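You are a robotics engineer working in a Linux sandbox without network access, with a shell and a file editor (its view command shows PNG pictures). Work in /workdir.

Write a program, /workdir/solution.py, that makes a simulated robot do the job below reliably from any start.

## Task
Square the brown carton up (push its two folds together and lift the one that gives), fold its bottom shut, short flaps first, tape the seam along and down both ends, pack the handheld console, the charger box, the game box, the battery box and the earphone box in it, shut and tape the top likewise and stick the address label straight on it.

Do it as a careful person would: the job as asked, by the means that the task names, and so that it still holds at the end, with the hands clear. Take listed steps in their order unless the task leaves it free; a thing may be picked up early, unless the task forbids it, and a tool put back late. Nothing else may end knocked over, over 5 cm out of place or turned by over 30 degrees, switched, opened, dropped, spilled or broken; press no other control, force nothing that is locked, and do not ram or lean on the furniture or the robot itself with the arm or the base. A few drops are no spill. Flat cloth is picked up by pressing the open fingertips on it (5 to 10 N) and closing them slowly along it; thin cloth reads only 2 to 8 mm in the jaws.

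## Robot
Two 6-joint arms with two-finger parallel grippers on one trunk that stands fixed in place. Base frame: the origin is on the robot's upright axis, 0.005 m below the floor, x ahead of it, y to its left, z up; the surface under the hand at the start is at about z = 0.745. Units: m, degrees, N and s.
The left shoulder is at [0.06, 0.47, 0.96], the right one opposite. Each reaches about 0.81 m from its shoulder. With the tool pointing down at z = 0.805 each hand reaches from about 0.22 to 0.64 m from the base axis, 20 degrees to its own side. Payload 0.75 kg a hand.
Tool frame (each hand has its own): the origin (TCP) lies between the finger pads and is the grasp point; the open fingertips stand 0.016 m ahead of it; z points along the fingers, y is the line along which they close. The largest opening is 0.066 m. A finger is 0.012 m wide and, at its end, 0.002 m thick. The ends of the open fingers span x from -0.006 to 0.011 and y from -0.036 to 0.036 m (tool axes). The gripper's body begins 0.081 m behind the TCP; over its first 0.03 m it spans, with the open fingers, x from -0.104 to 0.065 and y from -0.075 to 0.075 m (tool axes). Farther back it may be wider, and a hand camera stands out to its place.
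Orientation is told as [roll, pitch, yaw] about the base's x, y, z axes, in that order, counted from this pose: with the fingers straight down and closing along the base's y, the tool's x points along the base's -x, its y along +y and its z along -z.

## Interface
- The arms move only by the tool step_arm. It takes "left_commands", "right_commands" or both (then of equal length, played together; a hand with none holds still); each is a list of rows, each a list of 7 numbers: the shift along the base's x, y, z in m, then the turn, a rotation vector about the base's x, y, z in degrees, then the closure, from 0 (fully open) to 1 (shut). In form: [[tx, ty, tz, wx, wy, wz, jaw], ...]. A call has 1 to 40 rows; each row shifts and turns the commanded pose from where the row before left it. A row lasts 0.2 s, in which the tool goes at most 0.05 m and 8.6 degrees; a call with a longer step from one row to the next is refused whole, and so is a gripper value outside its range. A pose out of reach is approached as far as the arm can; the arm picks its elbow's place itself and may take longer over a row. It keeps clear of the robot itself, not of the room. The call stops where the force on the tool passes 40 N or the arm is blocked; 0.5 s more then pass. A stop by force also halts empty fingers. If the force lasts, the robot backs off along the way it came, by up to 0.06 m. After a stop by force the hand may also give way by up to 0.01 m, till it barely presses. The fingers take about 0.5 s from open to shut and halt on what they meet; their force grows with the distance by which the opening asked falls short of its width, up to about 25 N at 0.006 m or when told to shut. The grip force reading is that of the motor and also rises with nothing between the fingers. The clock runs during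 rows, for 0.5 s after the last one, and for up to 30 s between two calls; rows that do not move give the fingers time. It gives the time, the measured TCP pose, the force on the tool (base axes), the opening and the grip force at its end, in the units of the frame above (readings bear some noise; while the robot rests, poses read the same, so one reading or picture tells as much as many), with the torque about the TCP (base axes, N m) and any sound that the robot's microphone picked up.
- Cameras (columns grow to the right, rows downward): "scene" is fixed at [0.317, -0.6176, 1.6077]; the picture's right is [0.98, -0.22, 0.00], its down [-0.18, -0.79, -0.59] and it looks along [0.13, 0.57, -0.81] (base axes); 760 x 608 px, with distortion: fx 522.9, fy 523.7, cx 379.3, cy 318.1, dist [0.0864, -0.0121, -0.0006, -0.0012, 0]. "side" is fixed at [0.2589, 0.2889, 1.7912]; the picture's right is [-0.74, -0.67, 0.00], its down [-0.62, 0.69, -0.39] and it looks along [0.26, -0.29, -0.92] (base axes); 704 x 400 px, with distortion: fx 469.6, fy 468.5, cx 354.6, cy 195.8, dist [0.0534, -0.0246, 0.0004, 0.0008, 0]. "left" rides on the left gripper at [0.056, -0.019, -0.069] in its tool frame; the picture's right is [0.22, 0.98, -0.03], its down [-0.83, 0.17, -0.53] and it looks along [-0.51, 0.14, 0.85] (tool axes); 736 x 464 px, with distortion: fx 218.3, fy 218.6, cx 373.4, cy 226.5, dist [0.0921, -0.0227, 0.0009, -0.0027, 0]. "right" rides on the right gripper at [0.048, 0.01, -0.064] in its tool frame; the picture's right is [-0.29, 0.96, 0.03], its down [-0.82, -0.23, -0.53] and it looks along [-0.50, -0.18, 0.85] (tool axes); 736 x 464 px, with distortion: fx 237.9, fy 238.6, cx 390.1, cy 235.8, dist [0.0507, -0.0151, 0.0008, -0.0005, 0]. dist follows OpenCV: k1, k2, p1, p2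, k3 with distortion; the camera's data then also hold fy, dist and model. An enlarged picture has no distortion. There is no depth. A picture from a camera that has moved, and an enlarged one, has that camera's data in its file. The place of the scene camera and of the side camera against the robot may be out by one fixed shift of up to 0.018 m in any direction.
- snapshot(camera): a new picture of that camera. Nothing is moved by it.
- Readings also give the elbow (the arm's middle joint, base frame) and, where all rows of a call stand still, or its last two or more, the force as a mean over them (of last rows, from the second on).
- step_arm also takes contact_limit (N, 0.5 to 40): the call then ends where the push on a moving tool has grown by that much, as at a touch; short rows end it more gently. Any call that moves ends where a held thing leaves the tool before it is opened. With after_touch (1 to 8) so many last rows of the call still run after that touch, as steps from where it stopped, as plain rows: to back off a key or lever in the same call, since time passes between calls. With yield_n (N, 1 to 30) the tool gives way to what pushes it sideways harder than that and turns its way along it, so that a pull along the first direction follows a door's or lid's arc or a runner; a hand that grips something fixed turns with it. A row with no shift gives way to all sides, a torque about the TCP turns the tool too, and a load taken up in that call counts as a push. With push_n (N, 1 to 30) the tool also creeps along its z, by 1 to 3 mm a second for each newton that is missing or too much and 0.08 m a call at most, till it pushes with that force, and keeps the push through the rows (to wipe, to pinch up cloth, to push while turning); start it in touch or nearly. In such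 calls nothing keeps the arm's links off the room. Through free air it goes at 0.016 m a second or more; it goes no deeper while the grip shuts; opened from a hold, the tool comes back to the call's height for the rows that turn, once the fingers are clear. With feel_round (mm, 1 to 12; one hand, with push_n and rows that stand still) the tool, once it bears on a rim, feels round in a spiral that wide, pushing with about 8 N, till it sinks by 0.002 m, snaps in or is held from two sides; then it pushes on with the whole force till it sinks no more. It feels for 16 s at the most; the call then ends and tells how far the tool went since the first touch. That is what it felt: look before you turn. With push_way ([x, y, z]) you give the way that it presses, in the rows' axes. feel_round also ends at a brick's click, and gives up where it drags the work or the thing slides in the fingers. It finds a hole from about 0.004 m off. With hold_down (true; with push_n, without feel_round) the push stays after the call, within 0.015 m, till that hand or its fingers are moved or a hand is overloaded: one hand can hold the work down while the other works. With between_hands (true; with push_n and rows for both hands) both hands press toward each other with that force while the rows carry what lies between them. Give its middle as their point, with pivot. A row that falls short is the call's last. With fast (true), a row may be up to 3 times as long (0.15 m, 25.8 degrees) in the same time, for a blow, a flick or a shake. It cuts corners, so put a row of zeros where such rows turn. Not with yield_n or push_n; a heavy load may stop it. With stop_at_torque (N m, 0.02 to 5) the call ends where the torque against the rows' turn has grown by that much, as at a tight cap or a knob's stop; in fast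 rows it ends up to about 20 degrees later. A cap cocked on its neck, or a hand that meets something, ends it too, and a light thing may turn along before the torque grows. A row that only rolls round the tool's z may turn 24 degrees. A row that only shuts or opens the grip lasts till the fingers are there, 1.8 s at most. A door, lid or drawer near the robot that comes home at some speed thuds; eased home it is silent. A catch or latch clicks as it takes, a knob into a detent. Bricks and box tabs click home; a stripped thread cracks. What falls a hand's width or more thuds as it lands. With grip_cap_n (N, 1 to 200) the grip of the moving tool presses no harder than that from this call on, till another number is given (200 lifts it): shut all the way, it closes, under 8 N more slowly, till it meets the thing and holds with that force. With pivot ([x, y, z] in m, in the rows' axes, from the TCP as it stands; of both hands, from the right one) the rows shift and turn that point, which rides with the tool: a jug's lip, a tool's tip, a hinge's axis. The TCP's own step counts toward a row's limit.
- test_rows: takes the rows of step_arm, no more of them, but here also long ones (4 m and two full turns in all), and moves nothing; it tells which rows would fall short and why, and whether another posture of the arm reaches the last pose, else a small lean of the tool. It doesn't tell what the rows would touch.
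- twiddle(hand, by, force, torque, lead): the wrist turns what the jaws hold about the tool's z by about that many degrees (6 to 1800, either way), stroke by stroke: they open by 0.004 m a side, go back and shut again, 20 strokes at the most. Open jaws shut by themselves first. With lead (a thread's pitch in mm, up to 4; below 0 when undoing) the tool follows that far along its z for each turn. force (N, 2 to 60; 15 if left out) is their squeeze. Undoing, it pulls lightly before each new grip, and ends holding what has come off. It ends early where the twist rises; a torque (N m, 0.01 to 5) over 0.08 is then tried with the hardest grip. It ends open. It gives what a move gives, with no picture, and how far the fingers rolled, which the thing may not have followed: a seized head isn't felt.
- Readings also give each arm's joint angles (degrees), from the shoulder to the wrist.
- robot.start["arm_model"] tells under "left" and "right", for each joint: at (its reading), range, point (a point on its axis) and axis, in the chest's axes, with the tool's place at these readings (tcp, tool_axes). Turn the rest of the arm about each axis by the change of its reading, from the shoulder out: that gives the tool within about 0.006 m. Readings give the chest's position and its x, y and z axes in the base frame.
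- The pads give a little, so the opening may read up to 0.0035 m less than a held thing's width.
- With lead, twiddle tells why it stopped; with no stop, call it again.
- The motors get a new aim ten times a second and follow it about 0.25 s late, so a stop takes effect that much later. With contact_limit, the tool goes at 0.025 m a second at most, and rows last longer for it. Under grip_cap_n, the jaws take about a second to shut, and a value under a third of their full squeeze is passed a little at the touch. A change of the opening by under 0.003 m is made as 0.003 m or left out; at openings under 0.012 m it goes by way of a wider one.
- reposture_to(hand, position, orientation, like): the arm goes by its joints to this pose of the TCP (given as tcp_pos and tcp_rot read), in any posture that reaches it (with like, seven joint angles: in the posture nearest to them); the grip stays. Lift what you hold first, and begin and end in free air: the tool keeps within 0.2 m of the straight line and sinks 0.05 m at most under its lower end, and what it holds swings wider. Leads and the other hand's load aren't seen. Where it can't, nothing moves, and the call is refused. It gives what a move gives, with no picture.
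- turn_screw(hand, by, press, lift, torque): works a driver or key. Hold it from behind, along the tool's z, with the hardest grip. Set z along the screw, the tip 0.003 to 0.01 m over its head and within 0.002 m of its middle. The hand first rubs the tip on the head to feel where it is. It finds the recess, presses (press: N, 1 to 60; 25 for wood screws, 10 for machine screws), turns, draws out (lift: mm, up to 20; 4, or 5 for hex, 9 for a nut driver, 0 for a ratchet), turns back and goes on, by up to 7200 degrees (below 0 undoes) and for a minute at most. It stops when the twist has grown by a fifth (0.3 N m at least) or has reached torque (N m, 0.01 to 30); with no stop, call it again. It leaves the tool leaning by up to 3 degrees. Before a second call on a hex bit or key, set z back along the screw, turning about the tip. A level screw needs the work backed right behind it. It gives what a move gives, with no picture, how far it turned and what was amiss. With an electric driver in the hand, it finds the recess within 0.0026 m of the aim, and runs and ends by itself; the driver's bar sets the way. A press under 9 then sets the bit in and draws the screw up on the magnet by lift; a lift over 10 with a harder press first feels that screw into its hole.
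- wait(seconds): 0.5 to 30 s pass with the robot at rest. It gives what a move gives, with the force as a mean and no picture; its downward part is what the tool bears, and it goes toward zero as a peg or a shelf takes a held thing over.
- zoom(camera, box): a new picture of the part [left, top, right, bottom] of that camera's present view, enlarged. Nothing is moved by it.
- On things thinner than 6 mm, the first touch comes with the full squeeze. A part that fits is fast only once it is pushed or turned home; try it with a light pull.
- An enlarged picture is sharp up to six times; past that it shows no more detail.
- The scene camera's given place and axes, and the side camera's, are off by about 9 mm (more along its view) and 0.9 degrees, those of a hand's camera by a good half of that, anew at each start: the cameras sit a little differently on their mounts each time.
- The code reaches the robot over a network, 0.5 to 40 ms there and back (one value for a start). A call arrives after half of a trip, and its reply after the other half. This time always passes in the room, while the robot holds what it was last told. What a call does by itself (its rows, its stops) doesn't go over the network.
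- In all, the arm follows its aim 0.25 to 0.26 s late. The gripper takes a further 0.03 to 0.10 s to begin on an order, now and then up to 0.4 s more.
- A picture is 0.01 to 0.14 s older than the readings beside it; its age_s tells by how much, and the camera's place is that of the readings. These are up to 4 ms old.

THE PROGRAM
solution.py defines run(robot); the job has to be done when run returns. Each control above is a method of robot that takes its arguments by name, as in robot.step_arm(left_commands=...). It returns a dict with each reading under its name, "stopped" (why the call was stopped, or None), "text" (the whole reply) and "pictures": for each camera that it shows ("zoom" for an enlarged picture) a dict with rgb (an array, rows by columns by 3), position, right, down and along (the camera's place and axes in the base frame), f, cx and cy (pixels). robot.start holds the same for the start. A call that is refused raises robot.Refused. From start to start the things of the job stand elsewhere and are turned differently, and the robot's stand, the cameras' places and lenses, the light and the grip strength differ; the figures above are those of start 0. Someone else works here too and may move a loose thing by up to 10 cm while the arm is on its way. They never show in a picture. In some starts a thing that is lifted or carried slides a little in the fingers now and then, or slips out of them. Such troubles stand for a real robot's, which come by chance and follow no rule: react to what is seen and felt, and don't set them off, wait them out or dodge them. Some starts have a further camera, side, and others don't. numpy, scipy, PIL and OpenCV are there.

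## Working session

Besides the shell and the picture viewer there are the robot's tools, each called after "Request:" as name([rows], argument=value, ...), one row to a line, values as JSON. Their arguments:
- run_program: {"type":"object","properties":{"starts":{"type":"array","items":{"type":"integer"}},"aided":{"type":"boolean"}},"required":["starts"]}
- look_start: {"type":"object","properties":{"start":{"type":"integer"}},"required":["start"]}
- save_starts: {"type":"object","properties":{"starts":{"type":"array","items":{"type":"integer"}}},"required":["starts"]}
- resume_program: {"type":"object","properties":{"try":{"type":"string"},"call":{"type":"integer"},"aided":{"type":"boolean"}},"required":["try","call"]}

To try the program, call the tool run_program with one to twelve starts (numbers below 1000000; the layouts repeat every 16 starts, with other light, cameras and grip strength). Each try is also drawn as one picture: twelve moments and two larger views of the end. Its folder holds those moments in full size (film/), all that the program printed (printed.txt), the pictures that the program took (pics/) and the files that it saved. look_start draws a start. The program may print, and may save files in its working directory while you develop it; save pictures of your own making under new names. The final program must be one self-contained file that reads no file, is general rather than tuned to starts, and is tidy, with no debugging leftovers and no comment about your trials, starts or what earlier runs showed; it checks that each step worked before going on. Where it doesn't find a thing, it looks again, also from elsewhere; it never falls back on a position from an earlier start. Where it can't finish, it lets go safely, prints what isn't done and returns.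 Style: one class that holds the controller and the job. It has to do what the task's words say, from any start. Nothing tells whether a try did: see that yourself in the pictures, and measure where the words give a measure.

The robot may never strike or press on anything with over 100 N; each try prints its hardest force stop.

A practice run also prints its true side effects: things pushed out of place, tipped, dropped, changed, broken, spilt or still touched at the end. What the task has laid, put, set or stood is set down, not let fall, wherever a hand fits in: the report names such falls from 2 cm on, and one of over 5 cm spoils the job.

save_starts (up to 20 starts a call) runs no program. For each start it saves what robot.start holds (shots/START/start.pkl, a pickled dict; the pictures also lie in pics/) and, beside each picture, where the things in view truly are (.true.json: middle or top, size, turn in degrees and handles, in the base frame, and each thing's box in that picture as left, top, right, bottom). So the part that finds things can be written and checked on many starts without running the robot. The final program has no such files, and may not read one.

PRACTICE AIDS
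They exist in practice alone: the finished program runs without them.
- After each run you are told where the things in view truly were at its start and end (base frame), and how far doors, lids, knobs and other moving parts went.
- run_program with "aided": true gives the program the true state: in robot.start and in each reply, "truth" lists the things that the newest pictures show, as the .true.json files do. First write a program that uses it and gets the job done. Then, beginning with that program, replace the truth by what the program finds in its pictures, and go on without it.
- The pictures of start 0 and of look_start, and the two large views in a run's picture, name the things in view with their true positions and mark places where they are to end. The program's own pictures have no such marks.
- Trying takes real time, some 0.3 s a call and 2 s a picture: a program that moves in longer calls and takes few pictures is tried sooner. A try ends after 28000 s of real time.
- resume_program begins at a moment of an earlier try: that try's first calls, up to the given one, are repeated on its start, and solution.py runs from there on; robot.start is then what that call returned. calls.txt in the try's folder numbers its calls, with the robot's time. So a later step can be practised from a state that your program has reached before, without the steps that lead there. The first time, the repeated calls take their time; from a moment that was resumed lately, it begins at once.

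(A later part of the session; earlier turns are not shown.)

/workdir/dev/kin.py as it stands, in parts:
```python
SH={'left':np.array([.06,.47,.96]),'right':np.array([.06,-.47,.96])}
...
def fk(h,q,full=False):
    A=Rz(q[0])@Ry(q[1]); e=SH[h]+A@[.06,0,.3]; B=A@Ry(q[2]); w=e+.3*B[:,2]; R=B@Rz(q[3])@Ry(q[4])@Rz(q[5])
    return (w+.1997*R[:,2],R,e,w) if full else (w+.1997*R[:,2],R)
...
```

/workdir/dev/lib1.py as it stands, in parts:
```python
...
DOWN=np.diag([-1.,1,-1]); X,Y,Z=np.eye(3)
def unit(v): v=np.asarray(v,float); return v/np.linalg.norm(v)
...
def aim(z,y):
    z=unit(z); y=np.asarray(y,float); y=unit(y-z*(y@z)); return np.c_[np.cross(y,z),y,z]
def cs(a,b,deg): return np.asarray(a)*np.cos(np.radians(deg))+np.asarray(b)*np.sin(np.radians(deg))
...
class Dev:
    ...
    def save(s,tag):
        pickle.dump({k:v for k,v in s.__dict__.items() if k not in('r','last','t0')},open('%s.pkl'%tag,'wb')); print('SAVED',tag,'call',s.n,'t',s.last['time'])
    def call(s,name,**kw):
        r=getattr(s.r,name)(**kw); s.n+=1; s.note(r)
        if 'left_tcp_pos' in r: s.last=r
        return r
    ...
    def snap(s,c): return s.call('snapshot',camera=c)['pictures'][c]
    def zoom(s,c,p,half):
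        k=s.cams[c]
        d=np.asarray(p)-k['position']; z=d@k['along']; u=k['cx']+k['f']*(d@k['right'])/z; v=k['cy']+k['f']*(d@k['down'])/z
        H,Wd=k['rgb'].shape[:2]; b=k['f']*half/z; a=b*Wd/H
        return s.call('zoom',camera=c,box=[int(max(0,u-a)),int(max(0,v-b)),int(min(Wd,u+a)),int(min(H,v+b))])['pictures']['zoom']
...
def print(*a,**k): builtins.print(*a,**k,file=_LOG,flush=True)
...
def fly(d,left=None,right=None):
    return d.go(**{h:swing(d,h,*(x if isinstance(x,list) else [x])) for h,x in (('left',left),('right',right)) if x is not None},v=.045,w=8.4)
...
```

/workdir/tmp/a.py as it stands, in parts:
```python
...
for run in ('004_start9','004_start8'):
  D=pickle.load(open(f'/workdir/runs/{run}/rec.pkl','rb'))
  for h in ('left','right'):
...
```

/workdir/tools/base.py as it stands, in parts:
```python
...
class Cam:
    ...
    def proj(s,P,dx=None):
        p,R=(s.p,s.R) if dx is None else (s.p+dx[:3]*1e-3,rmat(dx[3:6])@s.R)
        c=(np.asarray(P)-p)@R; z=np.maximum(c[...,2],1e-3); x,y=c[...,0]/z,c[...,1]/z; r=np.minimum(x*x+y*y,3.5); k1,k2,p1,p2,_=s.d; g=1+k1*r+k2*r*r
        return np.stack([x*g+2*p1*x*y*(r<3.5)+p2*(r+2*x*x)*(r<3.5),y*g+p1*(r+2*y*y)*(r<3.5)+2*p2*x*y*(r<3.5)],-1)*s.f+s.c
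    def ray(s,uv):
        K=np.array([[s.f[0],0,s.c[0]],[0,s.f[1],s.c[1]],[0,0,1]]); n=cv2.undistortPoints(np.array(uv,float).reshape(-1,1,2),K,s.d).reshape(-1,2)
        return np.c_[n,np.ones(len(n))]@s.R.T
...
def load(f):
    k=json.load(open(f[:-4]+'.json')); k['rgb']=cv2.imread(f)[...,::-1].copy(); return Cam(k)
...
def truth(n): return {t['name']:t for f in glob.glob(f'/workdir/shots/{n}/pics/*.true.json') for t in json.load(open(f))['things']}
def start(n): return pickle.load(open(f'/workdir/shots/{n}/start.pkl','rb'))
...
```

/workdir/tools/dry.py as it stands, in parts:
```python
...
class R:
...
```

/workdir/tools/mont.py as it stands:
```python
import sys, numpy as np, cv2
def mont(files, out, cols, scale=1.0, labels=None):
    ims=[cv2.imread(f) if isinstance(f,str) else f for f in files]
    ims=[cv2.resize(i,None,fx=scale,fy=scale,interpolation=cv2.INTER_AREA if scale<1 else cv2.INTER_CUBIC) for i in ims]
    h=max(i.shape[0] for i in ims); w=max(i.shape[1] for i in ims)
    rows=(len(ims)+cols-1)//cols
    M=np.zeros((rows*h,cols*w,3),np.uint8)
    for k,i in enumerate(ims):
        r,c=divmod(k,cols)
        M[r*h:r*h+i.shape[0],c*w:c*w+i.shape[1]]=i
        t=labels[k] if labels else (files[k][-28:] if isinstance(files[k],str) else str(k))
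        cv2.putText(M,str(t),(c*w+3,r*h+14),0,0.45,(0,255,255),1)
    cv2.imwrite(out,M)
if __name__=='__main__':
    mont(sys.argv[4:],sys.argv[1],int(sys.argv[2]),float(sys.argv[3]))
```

View /workdir/tmp/m.png

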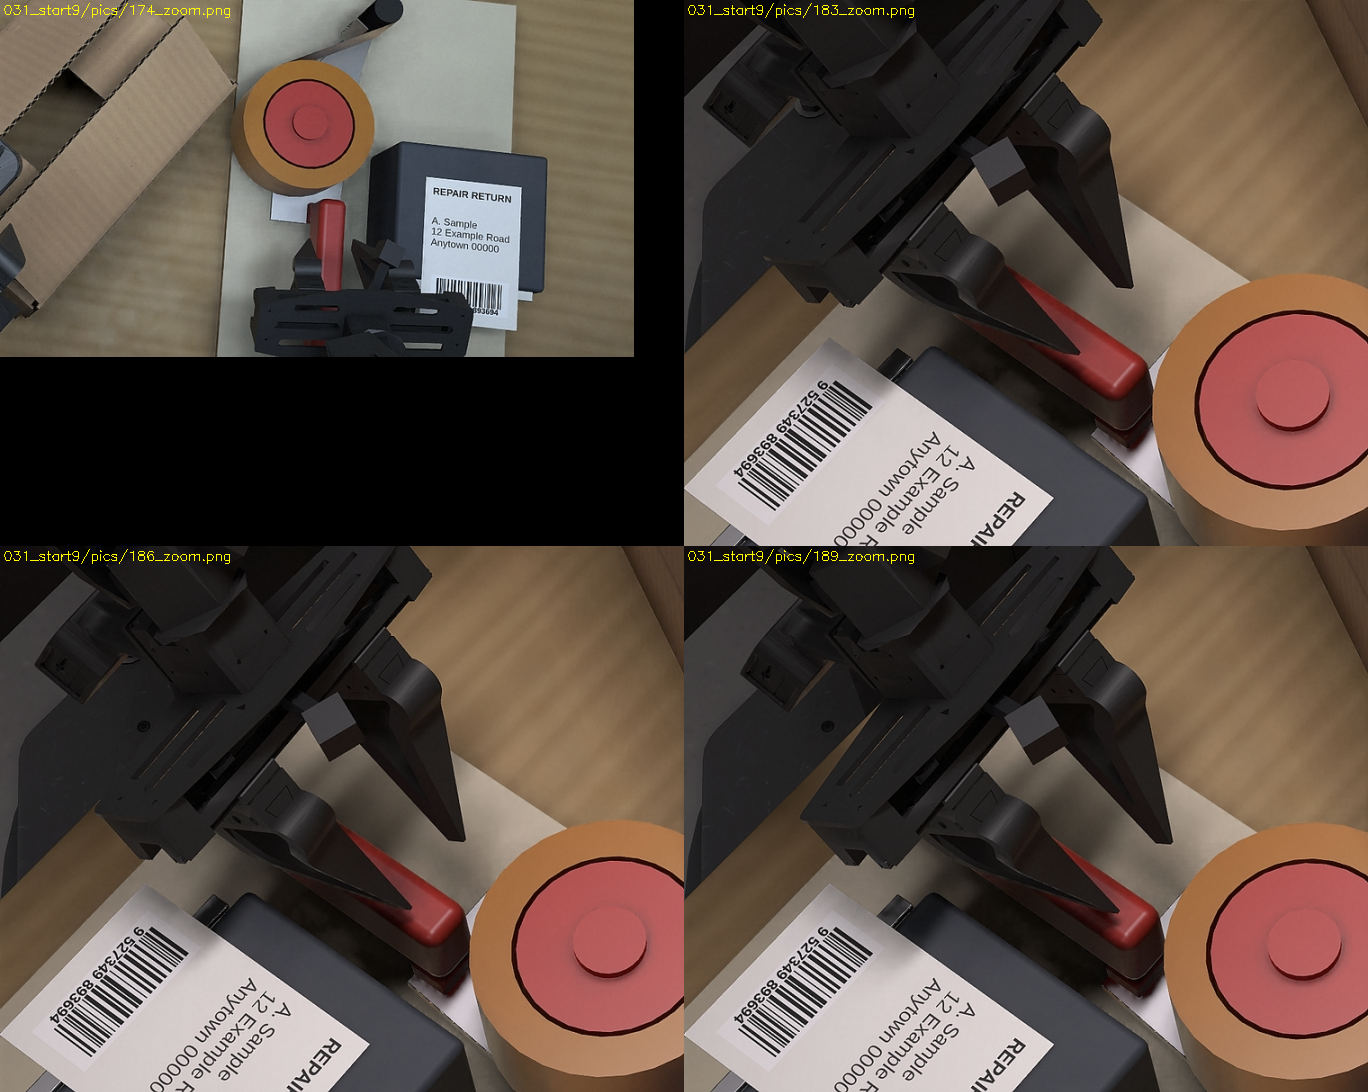

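```bash
cd /workdir
cat dev/e1.py; python3 - <<'E'
import pickle,json
s=pickle.load(open('/workdir/shots/9/start.pkl','rb')); print(s.keys()); print(json.dumps(s['arm_model']['right'])[:1500]); print({k:v for k,v in s['pictures']['right'].items() if k!='rgb'})
r=pickle.load(open('/workdir/runs/004_start9/rec.pkl','rb')); print(len(r),type(r[0]),r[0].keys() if hasattr(r[0],'keys') else len(r[0]))
import cv2; print(cv2.__version__)
E
ls runs/004_start9/pics/*.png | wc -l; python3 tools/mont.py tmp/m.png 4 0.5 $(ls runs/004_start9/pics/*_right.png | head -8) $(ls runs/004_start8/pics/*_left.png | head -8)
```

```text
def run(robot):
    d=Dev(robot)
    c=d.T['brown carton']; a=np.radians(c['yaw']); u=np.array([np.cos(a),np.sin(a),0]); f=np.cross(Z,u)  # u: to the right, f: away
    z0=c['foot_top_z'][0]; C=np.array(c['centre']); C[2]=z0
    Lf=C-0.11*u; H=C+0.11*u; Rf=C+0.26*u
    for i in range(3):
        d.go(right=(None,None)); d.show('still',['right'])
    RL=aim(-Z*np.cos(0.7)+u*np.sin(0.7),f); RR=aim(-Z*np.cos(0.7)-u*np.sin(0.7),-f)
    tip=lambda p,R:(p-0.016*R[:,2],R)
    d.go(left=tip(Lf-0.03*u+0.08*Z,RL),right=tip(Rf+0.03*u+0.08*Z,RR)); d.show('above')
    print('real',time.time()-d.t0)
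    for h in (0.03,0.02,0.015,0.01,0.005,0.0,-0.005):
        d.go(left=tip(Lf-0.02*u+h*Z,RL),right=tip(Rf+0.02*u+h*Z,RR),v=0.01); d.show('h%.3f'%h)
    print('real',time.time()-d.t0)
    d.snap('left'); d.snap('right'); d.zoom('scene',H,0.25)
    print('real',time.time()-d.t0)
    d.go(left=tip(Lf-0.003*u,RL),right=tip(Rf-0.005*u,RR),v=0.005); d.show('in'); d.angles()
    for ang in (5,10,20,30,45,60,75,90):
        t=np.radians(ang); 
        d.go(right=tip(H+0.138*(u*np.cos(t)+Z*np.sin(t)),RR),v=0.005); d.show('a%d'%ang); d.angles()
        if ang in (10,45,90): d.zoom('scene',H,0.25); d.angles()
    d.snap('left'); d.snap('right'); d.snap('side'); d.angles()
    d.go(right=(d.cmd['right'][0]+0.1*u+0.03*Z,None),v=0.01); d.angles()
    d.zoom('scene',H,0.25); d.angles()
    print('real',time.time()-d.t0, d.last['time'])
dict_keys(['stopped', 'text', 'time', 'left_tcp_pos', 'left_tcp_rot', 'left_wrist_force', 'left_moment', 'left_width', 'left_finger_force', 'left_joint angles', 'left_elbow', 'right_tcp_pos', 'right_tcp_rot', 'right_wrist_force', 'right_moment', 'right_width', 'right_finger_force', 'right_joint angles', 'right_elbow', 'chest position', 'chest axes', 'pictures', 'arm_model'])
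{"at": [56.42, 38.21, 0.0, 52.2, 0.03, 90.57, 56.31], "range": [[-175.0, 175.0], [-104.0, 70.0], [0.0, 0.0], [2.0, 178.0], [-175.0, 175.0], [-105.0, 126.0], [-175.0, 175.0]], "point": [[0.06, -0.47, -0.048], [0.06, -0.47, 0.0], [0.06, -0.47, 0.0], [0.1885, -0.2764, 0.1989], [0.2991, -0.1098, 0.1975], [0.3544, -0.0265, 0.1968], [0.3534, -0.0279, 0.092]], "axis": [[0.0, 0.0, 1.0], [-0.8331, 0.5531, 0.0], [0.0, 0.0, 0.0], [-0.8331, 0.5531, 0.0], [0.553, 0.8331, -0.0071], [-0.8331, 0.5531, 0.0005], [-0.0098, -0.014, -0.9999]], "slides": [false, false, false, false, false, false, false], "tcp": [0.3525, -0.0293, -0.0029], "tool_axes": [[-1.0, -0.0011, 0.009], [-0.0012, 0.9999, -0.0139], [-0.009, -0.014, -0.9999]]}
{'position': array([ 0.2974, -0.0137,  1.0266]), 'right': array([0.2191, 0.9757, 0.0101]), 'down': array([ 0.8183, -0.1894,  0.5427]), 'along': array([ 0.5315, -0.1107, -0.8398]), 'f': 284.1, 'cx': 374.3, 'cy': 218.7, 'fy': 284.7, 'dist': array([ 0.0512, -0.0266, -0.0013,  0.0014,  0.    ]), 'model': 'radial', 'age_s': 0.034}
38Traceback (most recent call last):
  File "<stdin>", line 3, in <module>
KeyError: 0
```

View /workdir/tmp/m.png

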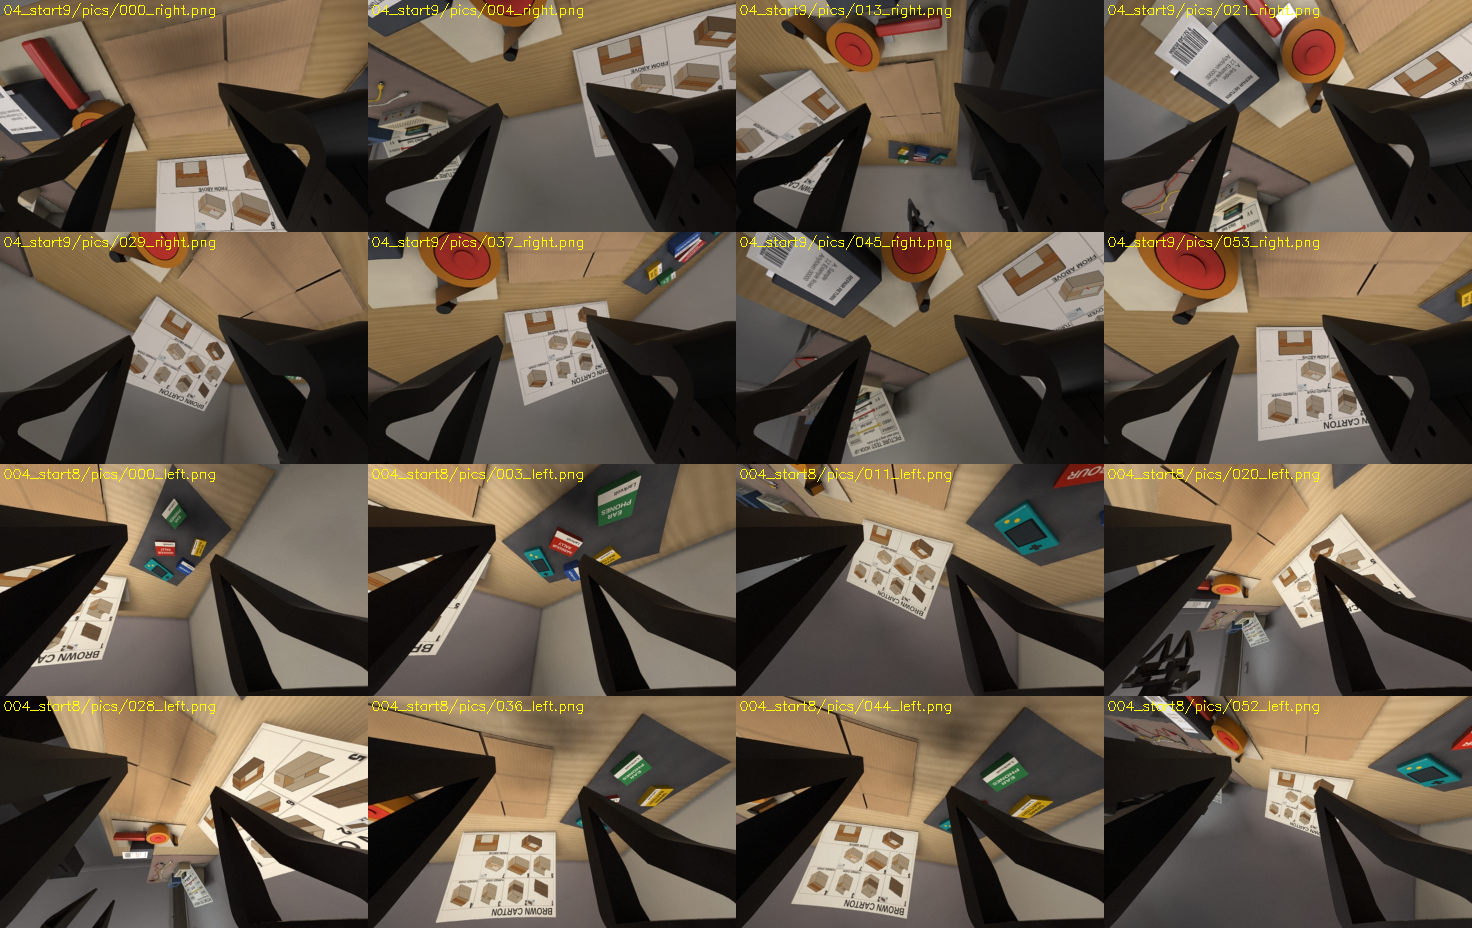

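```bash
cd /workdir && python3 - <<'E'
exec(open('/workdir/tools/base.py').read())
import collections
names=collections.Counter()
for n in range(16):
    T=truth(n); names.update(T.keys()); s=start(n)
    print(n,[(k,t['centre'],t.get('yaw'),t.get('size')) for k,t in T.items() if 'leaf' in k or 'sheet' in k or 'card ' in k], 'side' in s['pictures'], s['pictures']['scene']['position'], s['pictures']['scene']['f'],s['pictures']['scene']['rgb'].shape, s['pictures']['left']['rgb'].shape)
print(names); print(cv2.__version__)
E
python3 tools/mont.py tmp/m.png 4 0.5 shots/{0,1,2,3,4,5,6,7,8,9,10,11,12,13,14,15}/pics/*scene.png
```

```text
0 [] True [ 0.317  -0.6176  1.6077] 522.9 (608, 760, 3) (464, 736, 3)
1 [] True [ 0.1413 -0.5437  1.5459] 598.2 (608, 760, 3) (464, 736, 3)
2 [] True [-0.6378 -0.9353  1.7969] 810.7 (608, 760, 3) (464, 736, 3)
3 [] True [-0.0631 -0.3006  1.586 ] 579.0 (608, 760, 3) (464, 736, 3)
4 [] True [ 0.5807 -0.645   1.6216] 535.4 (608, 760, 3) (464, 736, 3)
5 [] True [ 0.3898 -0.9906  1.6767] 835.3 (608, 760, 3) (464, 736, 3)
6 [] True [ 0.89   -0.4737  1.5104] 615.1 (608, 760, 3) (464, 736, 3)
7 [] True [ 0.5526 -0.9712  1.7003] 852.0 (608, 760, 3) (464, 736, 3)
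8 [] True [ 0.1783 -0.6949  1.6021] 536.9 (608, 760, 3) (464, 736, 3)
9 [] True [ 0.8878 -0.6329  1.8828] 827.0 (608, 760, 3) (464, 736, 3)
10 [] True [0.0104 0.5593 1.6731] 660.6 (608, 760, 3) (464, 736, 3)
11 [] True [-0.4375 -1.0427  1.8274] 810.7 (608, 760, 3) (464, 736, 3)
12 [] True [ 0.8436 -0.7329  1.8003] 739.6 (608, 760, 3) (464, 736, 3)
13 [] True [ 0.65   -0.5749  1.5661] 535.1 (608, 760, 3) (464, 736, 3)
14 [] True [ 0.173  -0.4501  1.6613] 524.1 (608, 760, 3) (464, 736, 3)
15 [] True [ 0.5208 -0.8843  1.7441] 741.7 (608, 760, 3) (464, 736, 3)
Counter({'handheld console': 16, 'brown carton inside': 16, 'charger box': 16, 'game box': 16, 'battery box': 16, 'earphone box': 16, 'address label': 16, 'brown carton back bottom flap': 15, 'brown carton back wall': 15, 'brown carton front bottom flap': 15, 'brown carton left bottom flap': 15, 'brown carton': 14, 'brown carton right bottom flap': 14, 'brown carton left wall': 13, 'brown carton right wall': 12, 'brown carton back top flap': 12, 'red tape gun': 6, 'black job board': 5, 'brown carton right top flap': 2, 'label feeder': 1, 'red plug': 1, 'black plug': 1, 'cream job board': 1, 'white plug': 1, 'brown carton front top flap': 1})
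4.12.0
```

View /workdir/tmp/m.png

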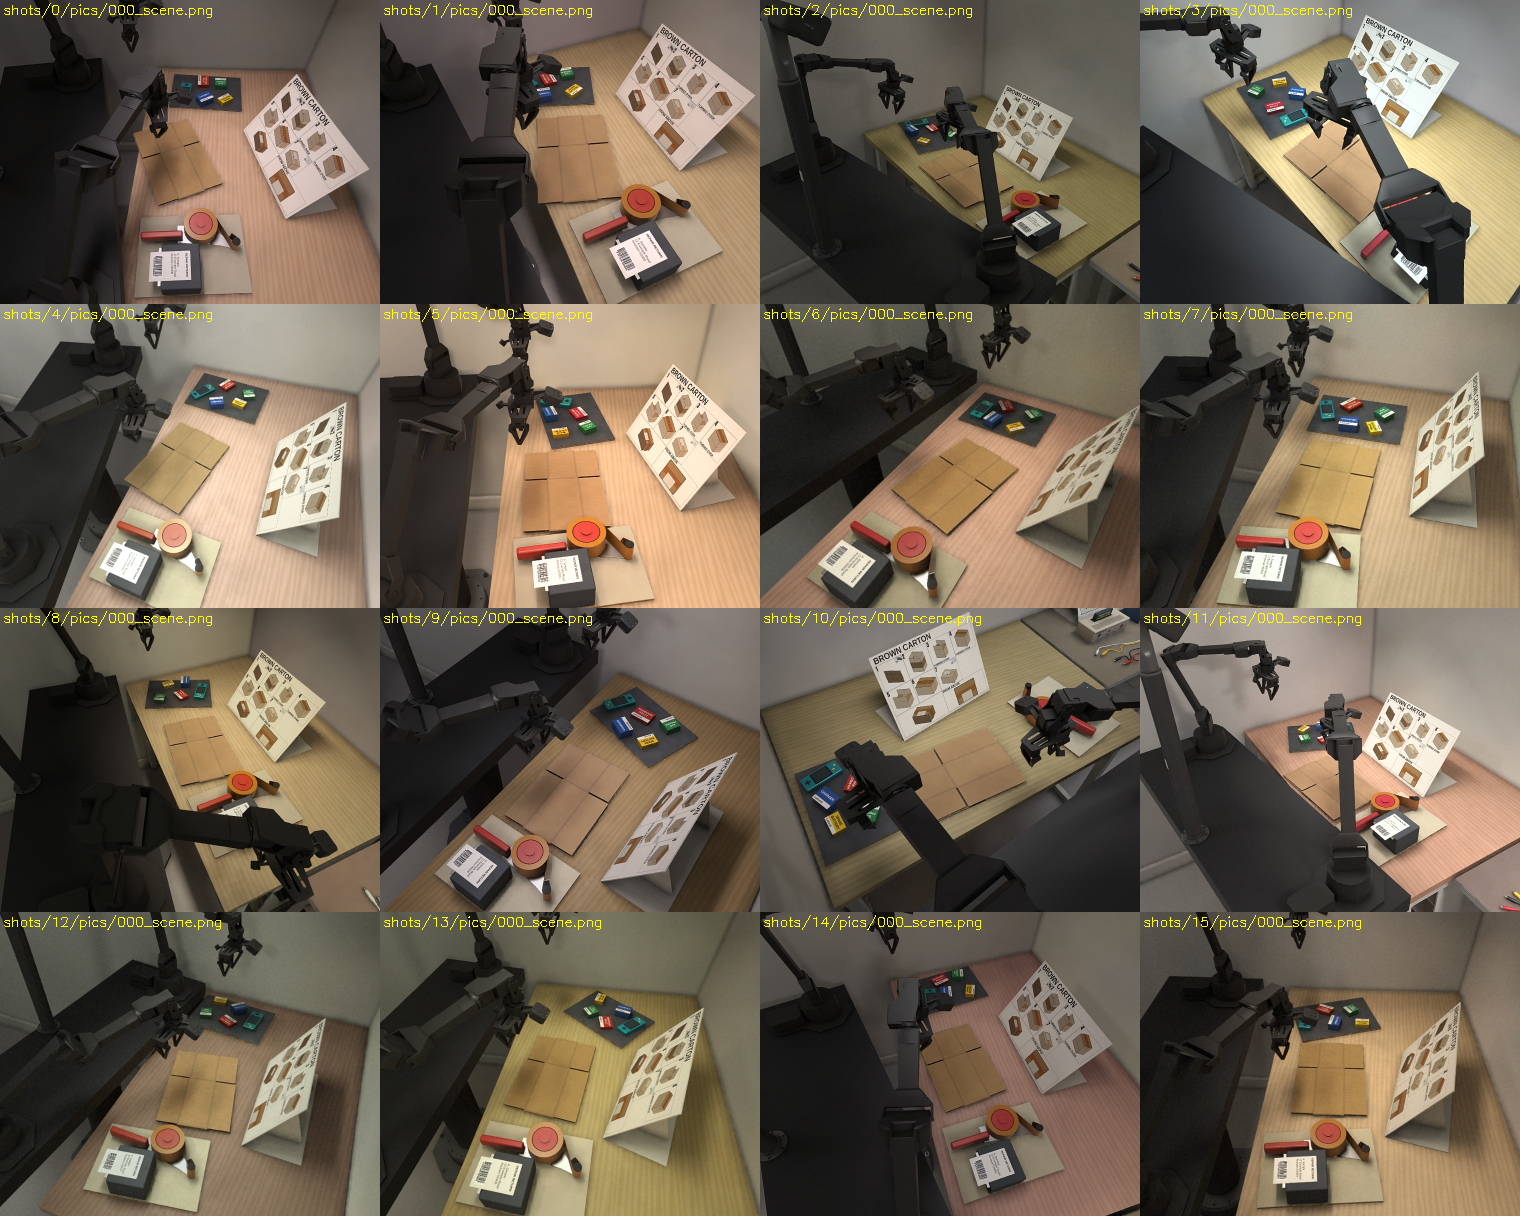

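```bash
cd /workdir && cat > dev/e22.py <<'E'
def run(robot):
    d=Dev(robot); rng=np.random.default_rng(1); L=np.array([.8,.04,.87]); Q={}; rec=[]
    def keep(c,r=None):
        k=dict(r or d.snap(c)); k['rgb']=cv2.imencode('.png',k['rgb'])[1]; rec.append(dict(cam=c,pic=k,last={a:b for a,b in d.last.items() if a!='pictures'},fs=dict(d.fs),truth=dict(d.now)))
    for c,k in robot.start['pictures'].items(): keep(c,k)
    for h,g in(('left',1),('right',-1)):
        k=d.cams[h]; al=d.cam0[h][1].T@k['along']; Q[h]=[]
        while len(Q[h])<44:
            q=rng.uniform([-85 if g>0 else -15,-25,35,-110,22,-160],[15 if g>0 else 85,55,140,110,110,160]); p,R,e,w=fk(h,q,True)
            if .25<p[0]<.56 and .14<g*p[1]<.5 and g*w[1]>.14 and .92<p[2]<1.1 and w[2]>.98 and R[2,2]<-.05 and unit(L-p)@R@al>np.cos(np.radians(42)): Q[h].append(q)
        S=[d.q[h]]
        while Q[h]: S.append(Q[h].pop(int(np.argmin([np.abs(q-S[-1]).max() for q in Q[h]]))))
        Q[h]=S[1:]
    fly(d,right=(np.array([.33,-.2,1.]),DOWN))
    for i in range(44):
        fly(d,**{h:fk(h,Q[h][i]) for h in SH}); d.call('wait',seconds=.5)
        for h in SH: keep(h)
    fly(d,left=(np.array([.25,.55,1.1]),DOWN),right=(np.array([.25,-.6,1.05]),DOWN))
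    for c in ('scene','side'):
        keep(c)
        for P in ([.8,.04,.87],[.45,.4,.75],[.45,-.3,.78],[.45,.05,.75]):
            try: keep(c,d.zoom(c,P,.2))
            except Exception as e: print(e)
    pickle.dump(rec,open('rec.pkl','wb'))
E
cat dev/lib1.py dev/e22.py > solution.py; python3 tools/dry.py 9 2>&1 | tail -1
```

```text
dry ok, 120 s
```

Request:
run_program(starts=[9,8,3], aided=true)

```text
start 9: the program ran to its end; ended at 184 s after 189 calls; force stops 0; side effects: none; picture: runs/032_start9/film.png
truly, at the start (base frame, m): brown carton middle [0.445, 0.083, 0.742], turned -89.0 degrees; handheld console middle [0.365, 0.463, 0.758], turned -125.0 degrees; brown carton inside top [0.4, 0.082, 0.819], turned -89.0 degrees; charger box middle [0.446, 0.345, 0.766], turned 147.0 degrees; game box middle [0.476, 0.452, 0.758], turned -5.0 degrees; battery box middle [0.55, 0.344, 0.759], turned -125.0 degrees; earphone box middle [0.582, 0.459, 0.762], turned -120.0 degrees; address label middle [0.39, -0.376, 0.823], turned -91.0 degrees; brown carton back bottom flap middle [0.359, -0.069, 0.751], turned to 0.0 degrees (shut 90.0, open 0.0); brown carton right bottom flap middle [0.363, -0.104, 0.744], turned to -0.0 degrees (shut 90.0, open 0.0); brown carton back wall middle [0.448, -0.067, 0.751], turned to 178.0 degrees (shut 90.0, open 0.0); brown carton front bottom flap middle [0.356, 0.081, 0.742], turned to 0.0 degrees (shut 90.0, open 0.0); brown carton right wall middle [0.448, -0.102, 0.744], turned to 2.0 degrees (shut 90.0, open 0.0); brown carton left bottom flap middle [0.359, 0.116, 0.748], turned to 0.0 degrees (shut 90.0, open 0.0); brown carton left wall middle [0.444, 0.118, 0.748], turned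 to 2.0 degrees (shut 90.0, open 0.0); brown carton back top flap middle [0.536, -0.065, 0.751], turned to 0.0 degrees (shut 90.0, open 0.0)
truly, at the end (base frame, m): brown carton middle [0.445, 0.083, 0.742], turned -89.0 degrees; handheld console middle [0.365, 0.463, 0.758], turned -125.0 degrees; brown carton inside top [0.4, 0.082, 0.819], turned -89.0 degrees; charger box middle [0.446, 0.345, 0.766], turned 147.0 degrees; game box middle [0.476, 0.452, 0.758], turned -5.0 degrees; battery box middle [0.55, 0.344, 0.759], turned -125.0 degrees; earphone box middle [0.582, 0.459, 0.762], turned -120.0 degrees; address label middle [0.39, -0.376, 0.823], turned -91.0 degrees; label feeder middle [0.416, -0.376, 0.786], turned -91.0 degrees; red plug middle [0.513, -0.732, 0.746], turned -55.0 degrees; black job board middle [0.488, 0.424, 0.744], turned -110.0 degrees
truly, parts that move: brown carton back bottom flap turns from 90 (shut) to 0 (open) degrees: 0 at the start, 0 to 0 on the way, 0 at the end; brown carton right bottom flap turns from 90 (shut) to 0 (open) degrees: -0 at the start, -0 to -0 on the way, -0 at the end; brown carton back wall turns from 90 (shut) to 0 (open) degrees: 178 at the start, 178 to 178 on the way, 178 at the end; brown carton front bottom flap turns from 90 (shut) to 0 (open) degrees: 0 at the start, 0 to 0 on the way, 0 at the end; brown carton right wall turns from 90 (shut) to 0 (open) degrees: 2 at the start, 2 to 2 on the way, 2 at the end; brown carton left bottom flap turns from 90 (shut) to 0 (open) degrees: 0 at the start, 0 to 0 on the way, 0 at the end; brown carton left wall turns from 90 (shut) to 0 (open) degrees: 2 at the start, 2 to 2 on the way, 2 at the end; brown carton back top flap turns from 90 (shut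) to 0 (open) degrees: 0 at the start, 0 to 0 on the way, 0 at the end

start 8: the program ran to its end; ended at 182 s after 189 calls; force stops 0; side effects: none; picture: runs/032_start8/film.png
truly, at the start (base frame, m): brown carton middle [0.452, 0.12, 0.748], turned -93.0 degrees; handheld console middle [0.583, 0.411, 0.764], turned -120.0 degrees; brown carton inside top [0.407, 0.122, 0.825], turned -93.0 degrees; charger box middle [0.527, 0.51, 0.771], turned -109.0 degrees; game box middle [0.475, 0.414, 0.763], turned -74.0 degrees; battery box middle [0.435, 0.529, 0.764], turned 3.0 degrees; earphone box middle [0.363, 0.417, 0.767], turned -28.0 degrees; address label middle [0.435, -0.358, 0.83], turned -85.0 degrees; label feeder middle [0.461, -0.356, 0.792], turned -85.0 degrees; red plug middle [0.616, -0.725, 0.752], turned -18.0 degrees; black plug middle [0.647, -0.707, 0.752], turned 57.0 degrees; black job board middle [0.473, 0.452, 0.751], turned 73.0 degrees; cream job board middle [0.495, -0.295, 0.751], turned -85.0 degrees; white plug middle [0.716, -0.669, 0.752], turned 1.0 degrees; red tape gun middle [0.484, -0.235, 0.784], turned 5.0 degrees; brown carton left bottom flap middle [0.369, 0.16, 0.755], turned to 0.0 degrees (shut 90.0, open 0.0)
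truly, at the end (base frame, m): brown carton middle [0.452, 0.12, 0.748], turned -93.0 degrees; handheld console middle [0.583, 0.411, 0.764], turned -120.0 degrees; brown carton inside top [0.407, 0.122, 0.825], turned -93.0 degrees; charger box middle [0.527, 0.51, 0.771], turned -109.0 degrees; game box middle [0.475, 0.414, 0.763], turned -74.0 degrees; battery box middle [0.435, 0.529, 0.764], turned 3.0 degrees; earphone box middle [0.363, 0.417, 0.767], turned -28.0 degrees; address label middle [0.435, -0.358, 0.83], turned -85.0 degrees; label feeder middle [0.461, -0.356, 0.792], turned -85.0 degrees; black job board middle [0.473, 0.452, 0.751], turned 73.0 degrees
truly, parts that move: brown carton left bottom flap turns from 90 (shut) to 0 (open) degrees: 0 at the start, 0 to 0 on the way, 0 at the end; brown carton right bottom flap turns from 90 (shut) to 0 (open) degrees: -0 at the start, -0 to -0 on the way, -0 at the end; brown carton back bottom flap turns from 90 (shut) to 0 (open) degrees: 0 at the start, 0 to 0 on the way, 0 at the end; brown carton right wall turns from 90 (shut) to 0 (open) degrees: 2 at the start, 2 to 2 on the way, 2 at the end; brown carton back wall turns from 90 (shut) to 0 (open) degrees: 178 at the start, 178 to 178 on the way, 178 at the end; brown carton front bottom flap turns from 90 (shut) to 0 (open) degrees: 0 at the start, 0 to 0 on the way, 0 at the end; brown carton left wall turns from 90 (shut) to 0 (open) degrees: 2 at the start, 2 to 2 on the way, 2 at the end; brown carton left top flap turns from 90 (shut) to 0 (open) degrees: 0 at the start, 0 to 0 on the way, 0 at the end

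start 3: the program ran to its end; ended at 175 s after 189 calls; force stops 0; side effects: none; picture: runs/032_start3/film.png
truly, at the start (base frame, m): brown carton middle [0.487, 0.044, 0.751], turned -101.0 degrees; handheld console middle [0.553, 0.242, 0.767], turned 154.0 degrees; brown carton inside top [0.444, 0.053, 0.827], turned -101.0 degrees; charger box middle [0.659, 0.319, 0.773], turned -67.0 degrees; game box middle [0.548, 0.349, 0.766], turned -35.0 degrees; battery box middle [0.68, 0.433, 0.767], turned 139.0 degrees; earphone box middle [0.575, 0.471, 0.769], turned -85.0 degrees; address label middle [0.291, -0.361, 0.832], turned -104.0 degrees; brown carton back bottom flap middle [0.371, -0.086, 0.76], turned to 0.0 degrees (shut 90.0, open 0.0); black job board middle [0.594, 0.367, 0.753], turned -24.0 degrees; brown carton right bottom flap middle [0.368, -0.121, 0.753], turned to -0.0 degrees (shut 90.0, open 0.0); brown carton back wall middle [0.458, -0.103, 0.76], turned to 178.0 degrees (shut 90.0, open 0.0); brown carton front bottom flap middle [0.4, 0.061, 0.751], turned to 0.0 degrees (shut 90.0, open 0.0); brown carton left bottom flap middle [0.411, 0.095, 0.757], turned to 0.0 degrees (shut 90.0, open 0.0); red tape gun middle [0.376, -0.261, 0.786], turned -14.0 degrees; brown carton left wall middle [0.494, 0.078, 0.757], turned to 2.0 degrees (shut 90.0, open 0.0)
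truly, at the end (base frame, m): brown carton middle [0.487, 0.044, 0.751], turned -101.0 degrees; handheld console middle [0.553, 0.242, 0.767], turned 154.0 degrees; brown carton inside top [0.444, 0.053, 0.827], turned -101.0 degrees; charger box middle [0.659, 0.319, 0.773], turned -67.0 degrees; game box middle [0.548, 0.349, 0.766], turned -35.0 degrees; battery box middle [0.68, 0.433, 0.767], turned 139.0 degrees; earphone box middle [0.575, 0.471, 0.769], turned -85.0 degrees; address label middle [0.291, -0.361, 0.832], turned -104.0 degrees; red plug middle [0.357, -0.75, 0.754], turned 4.0 degrees; black plug middle [0.396, -0.735, 0.754], turned -10.0 degrees; label feeder middle [0.316, -0.367, 0.794], turned -104.0 degrees; yellow plug middle [0.43, -0.746, 0.754], turned -13.0 degrees; white plug middle [0.465, -0.755, 0.754], turned -15.0 degrees; cream job board middle [0.368, -0.321, 0.753], turned -104.0 degrees
truly, parts that move: brown carton back bottom flap turns from 90 (shut) to 0 (open) degrees: 0 at the start, 0 to 0 on the way, 0 at the end; brown carton right bottom flap turns from 90 (shut) to 0 (open) degrees: -0 at the start, -0 to -0 on the way, -0 at the end; brown carton back wall turns from 90 (shut) to 0 (open) degrees: 178 at the start, 178 to 178 on the way, 178 at the end; brown carton front bottom flap turns from 90 (shut) to 0 (open) degrees: 0 at the start, 0 to 0 on the way, 0 at the end; brown carton left bottom flap turns from 90 (shut) to 0 (open) degrees: 0 at the start, 0 to 0 on the way, 0 at the end; brown carton left wall turns from 90 (shut) to 0 (open) degrees: 2 at the start, 2 to 2 on the way, 2 at the end; brown carton back top flap turns from 90 (shut) to 0 (open) degrees: 0 at the start, 0 to 0 on the way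, 0 at the end; brown carton front top flap turns from 90 (shut) to 0 (open) degrees: 0 at the start, 0 to 0 on the way, 0 at the end
```

```bash
cd /workdir; for r in $(ls -dt runs/* | head -3); do echo $r; cut -c1-200 $r/log.txt; done; python3 tools/mont.py tmp/m.png 6 0.35 $(ls $r/pics/*_right.png | head -36)
```

```text
runs/032_start3
runs/032_start8
runs/032_start9
```

View /workdir/tmp/m.png

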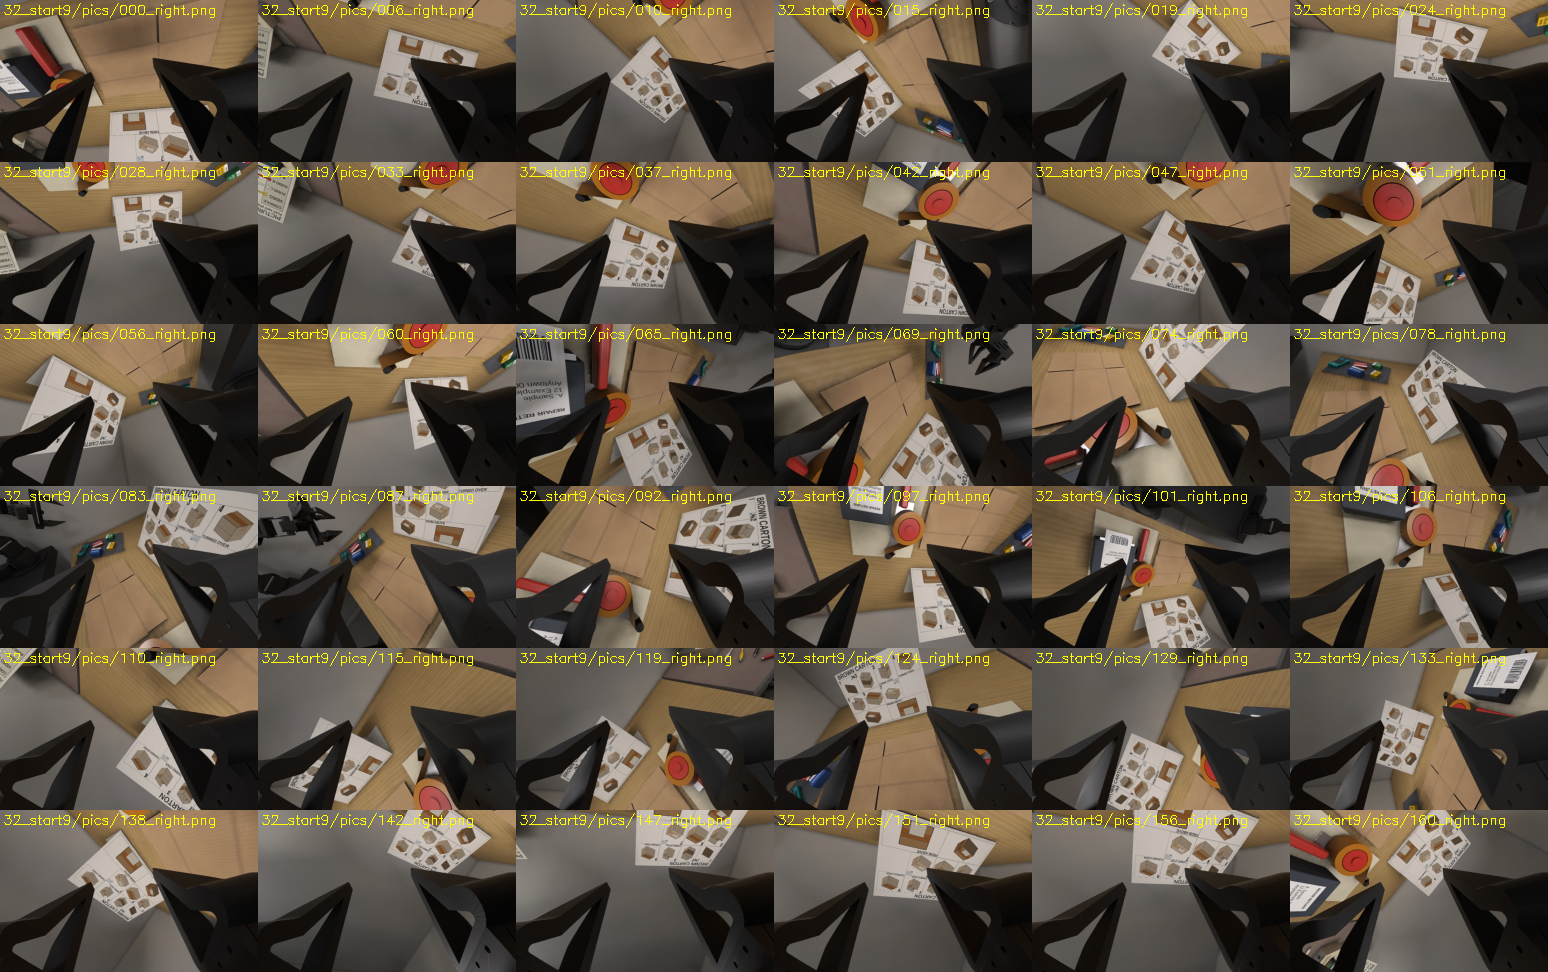

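```bash
cd /workdir && cat > tools/sfm.py <<'E'
exec(open('/workdir/tools/base.py').read())
import scipy.sparse as sp
from scipy.sparse.csgraph import connected_components
from scipy.spatial import cKDTree
def loadrec(run):
    rec=pickle.load(open(f'/workdir/runs/{run}/rec.pkl','rb'))
    for r in rec:
        r['pic']['rgb']=cv2.imdecode(r['pic']['rgb'],1); r['C']=Cam(r['pic'])
    return rec
PL=[(np.array([.8,.04,.87]),-Y,-unit([.6,0,.8]),.34,.28),(np.array([.48,0,.785]),-Y,-X,.64,.28)]
def rectify(C,pl,res=.001):
    o,u,v,a,b=pl; U,V=np.meshgrid(np.arange(-a,a,res),np.arange(-b,b,res)); P=o+U[...,None]*u+V[...,None]*v; uv=C.proj(P).astype(np.float32)
    g=cv2.cvtColor(C.rgb,cv2.COLOR_RGB2GRAY); im=cv2.remap(g,uv[...,0],uv[...,1],cv2.INTER_CUBIC,borderMode=cv2.BORDER_REPLICATE)
    H,W=g.shape; ok=(uv[...,0]>6)&(uv[...,0]<W-6)&(uv[...,1]>6)&(uv[...,1]<H-6)&((P-C.p)@C.R[:,2]>.03)
    r=P-C.p; ok&=np.abs(r@np.cross(u,v))>.3*np.linalg.norm(r,axis=-1)
    return im,ok,uv
def feats(C):
    out=[]; sift=cv2.SIFT_create(700,3,.025,enable_precise_upscale=True)
    for pl in PL:
        im,ok,uv=rectify(C,pl); kp=sift.detect(im,ok.astype(np.uint8)); kp=list({k.pt:k for k in kp if k.size<25}.values())
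        for k in kp: k.angle=0
        kp,de=sift.compute(im,kp)
        if not len(kp): out.append((np.zeros((0,2)),np.zeros((0,2)),np.zeros((0,128),np.float32))); continue
        xy=np.array([k.pt for k in kp]); o,u,v,a,b=pl; P=o+(xy[:,:1]*.001-a)*u+(xy[:,1:]*.001-b)*v
        out.append((xy,C.proj(P),np.sqrt(de/de.sum(1,keepdims=True))))
    return out
def match(A,B,Ca,Cb,planar):
    if len(A[0])<8 or len(B[0])<8: return np.zeros((0,2),int)
    D=2-2*A[2]@B[2].T; D[np.linalg.norm(A[0][:,None]-B[0],axis=-1)>130]=2; j=D.argmin(1); s=np.partition(D,1,1); i=np.nonzero((s[:,0]<.6*s[:,1])&(s[:,0]<.2)&(D.argmin(0)[j]==np.arange(len(j))))[0]; j=j[i]
    if len(i)<10: return np.zeros((0,2),int)
    if planar: H,m=cv2.findHomography(A[0][i],B[0][j],cv2.RANSAC,2.)
    else:
        n=lambda C,uv:(C.ray(uv)@C.R)[:,:2]
        H,m=cv2.findEssentialMat(n(Ca,A[1][i]),n(Cb,B[1][j]),np.eye(3),cv2.RANSAC,.99,.005)
    if m is None or m.sum()<10: return np.zeros((0,2),int)
    m=m.ravel()>0; return np.c_[i[m],j[m]]
def tracks(Cs):
    F=[feats(C) for C in Cs]; obs=[]; nt=0
    for p in range(len(PL)):
        off=np.cumsum([0]+[len(f[p][0]) for f in F]); E=[]
        for a in range(len(F)):
            for b in range(a):
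                if (a*7+b*3)%3==0 or a-b<4 or a>=len(F)-10: E.append(match(F[a][p],F[b][p],Cs[a],Cs[b],p==0)+[off[a],off[b]])
        E=np.vstack(E); n,lab=connected_components(sp.coo_matrix((np.ones(len(E)),E.T),(off[-1],)*2),False)
        im=np.repeat(np.arange(len(F)),np.diff(off)); uv=np.vstack([f[p][1] for f in F]); xy=np.vstack([f[p][0] for f in F])
        for l in np.nonzero(np.bincount(lab)>=3)[0]:
            k=np.nonzero(lab==l)[0]
            if len(set(im[k]))<.9*len(k): continue
            o,u,v,a,b=PL[p]; m=np.median(xy[k],0)*.001; P=o+(m[0]-a)*u+(m[1]-b)*v
            obs+=[(im[x],nt,*uv[x],p,*P) for x in k]; nt+=1
    return np.array(obs)
if __name__=='__main__':
    for run in sys.argv[1:]:
        t=time.time(); rec=loadrec(run); obs=tracks([r['C'] for r in rec]); np.save(f'/workdir/runs/{run}/obs.npy',obs)
        print(run,len(obs),obs[:,1].max(),time.time()-t); print(np.bincount(obs[obs[:,4]==0,0].astype(int))); print(np.bincount(obs[obs[:,4]==1,0].astype(int)))
    cv2.imwrite('/workdir/tmp/m.png',np.hstack([rectify(rec[i]['C'],PL[0])[0] for i in (6,7,-4)])[::2,::2])
E
python3 tools/sfm.py 032_start8 032_start3 > tmp/o1.txt & python3 tools/sfm.py 032_start9; wait; grep start tmp/o1.txt
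```

```text
032_start9 25713 2074.0 112.50149822235107
[222 153 109 228 289 162 154 272 231 135 160 150 243 235 108 180 151  55 259 301 224 199 272 289 295 131 102 201  86  30 305 232 274 208 153 161 277 249 234 266 250 204 295 214 271 106 171 192 259
  49 178 157 184  93 273 122 290 319 175 246 253 166 280 327 187 231 292 286 233 274 221 250 285 220  92 180 229 152 287 128 191 301 236 165 355  51 112  83  93  80 305  52 236 137   0   0   4 227
  68]
[261  55 108 238 121  54 105  19  79  47 136  26  52  47 169  70 159  30  74  47 136  33 107  28  78  30  59  42 136   8  89  35 125  47  96  19  26  59  63  54  15  79  49  19  31  81 140  70 111
  28  12   1 109   4 126   9  24  59 100  14 143  74 102  27  56   5  75   0  31  23  20   0 106  22  32   3  30   0 116   0  29   0  41   0  85  69  19  71  56   0  28   0 260  26  68  38  32 263
  50  72  50  41]
032_start8 26157 2093.0 111.82650327682495
032_start3 23592 1831.0 46.05420446395874
```

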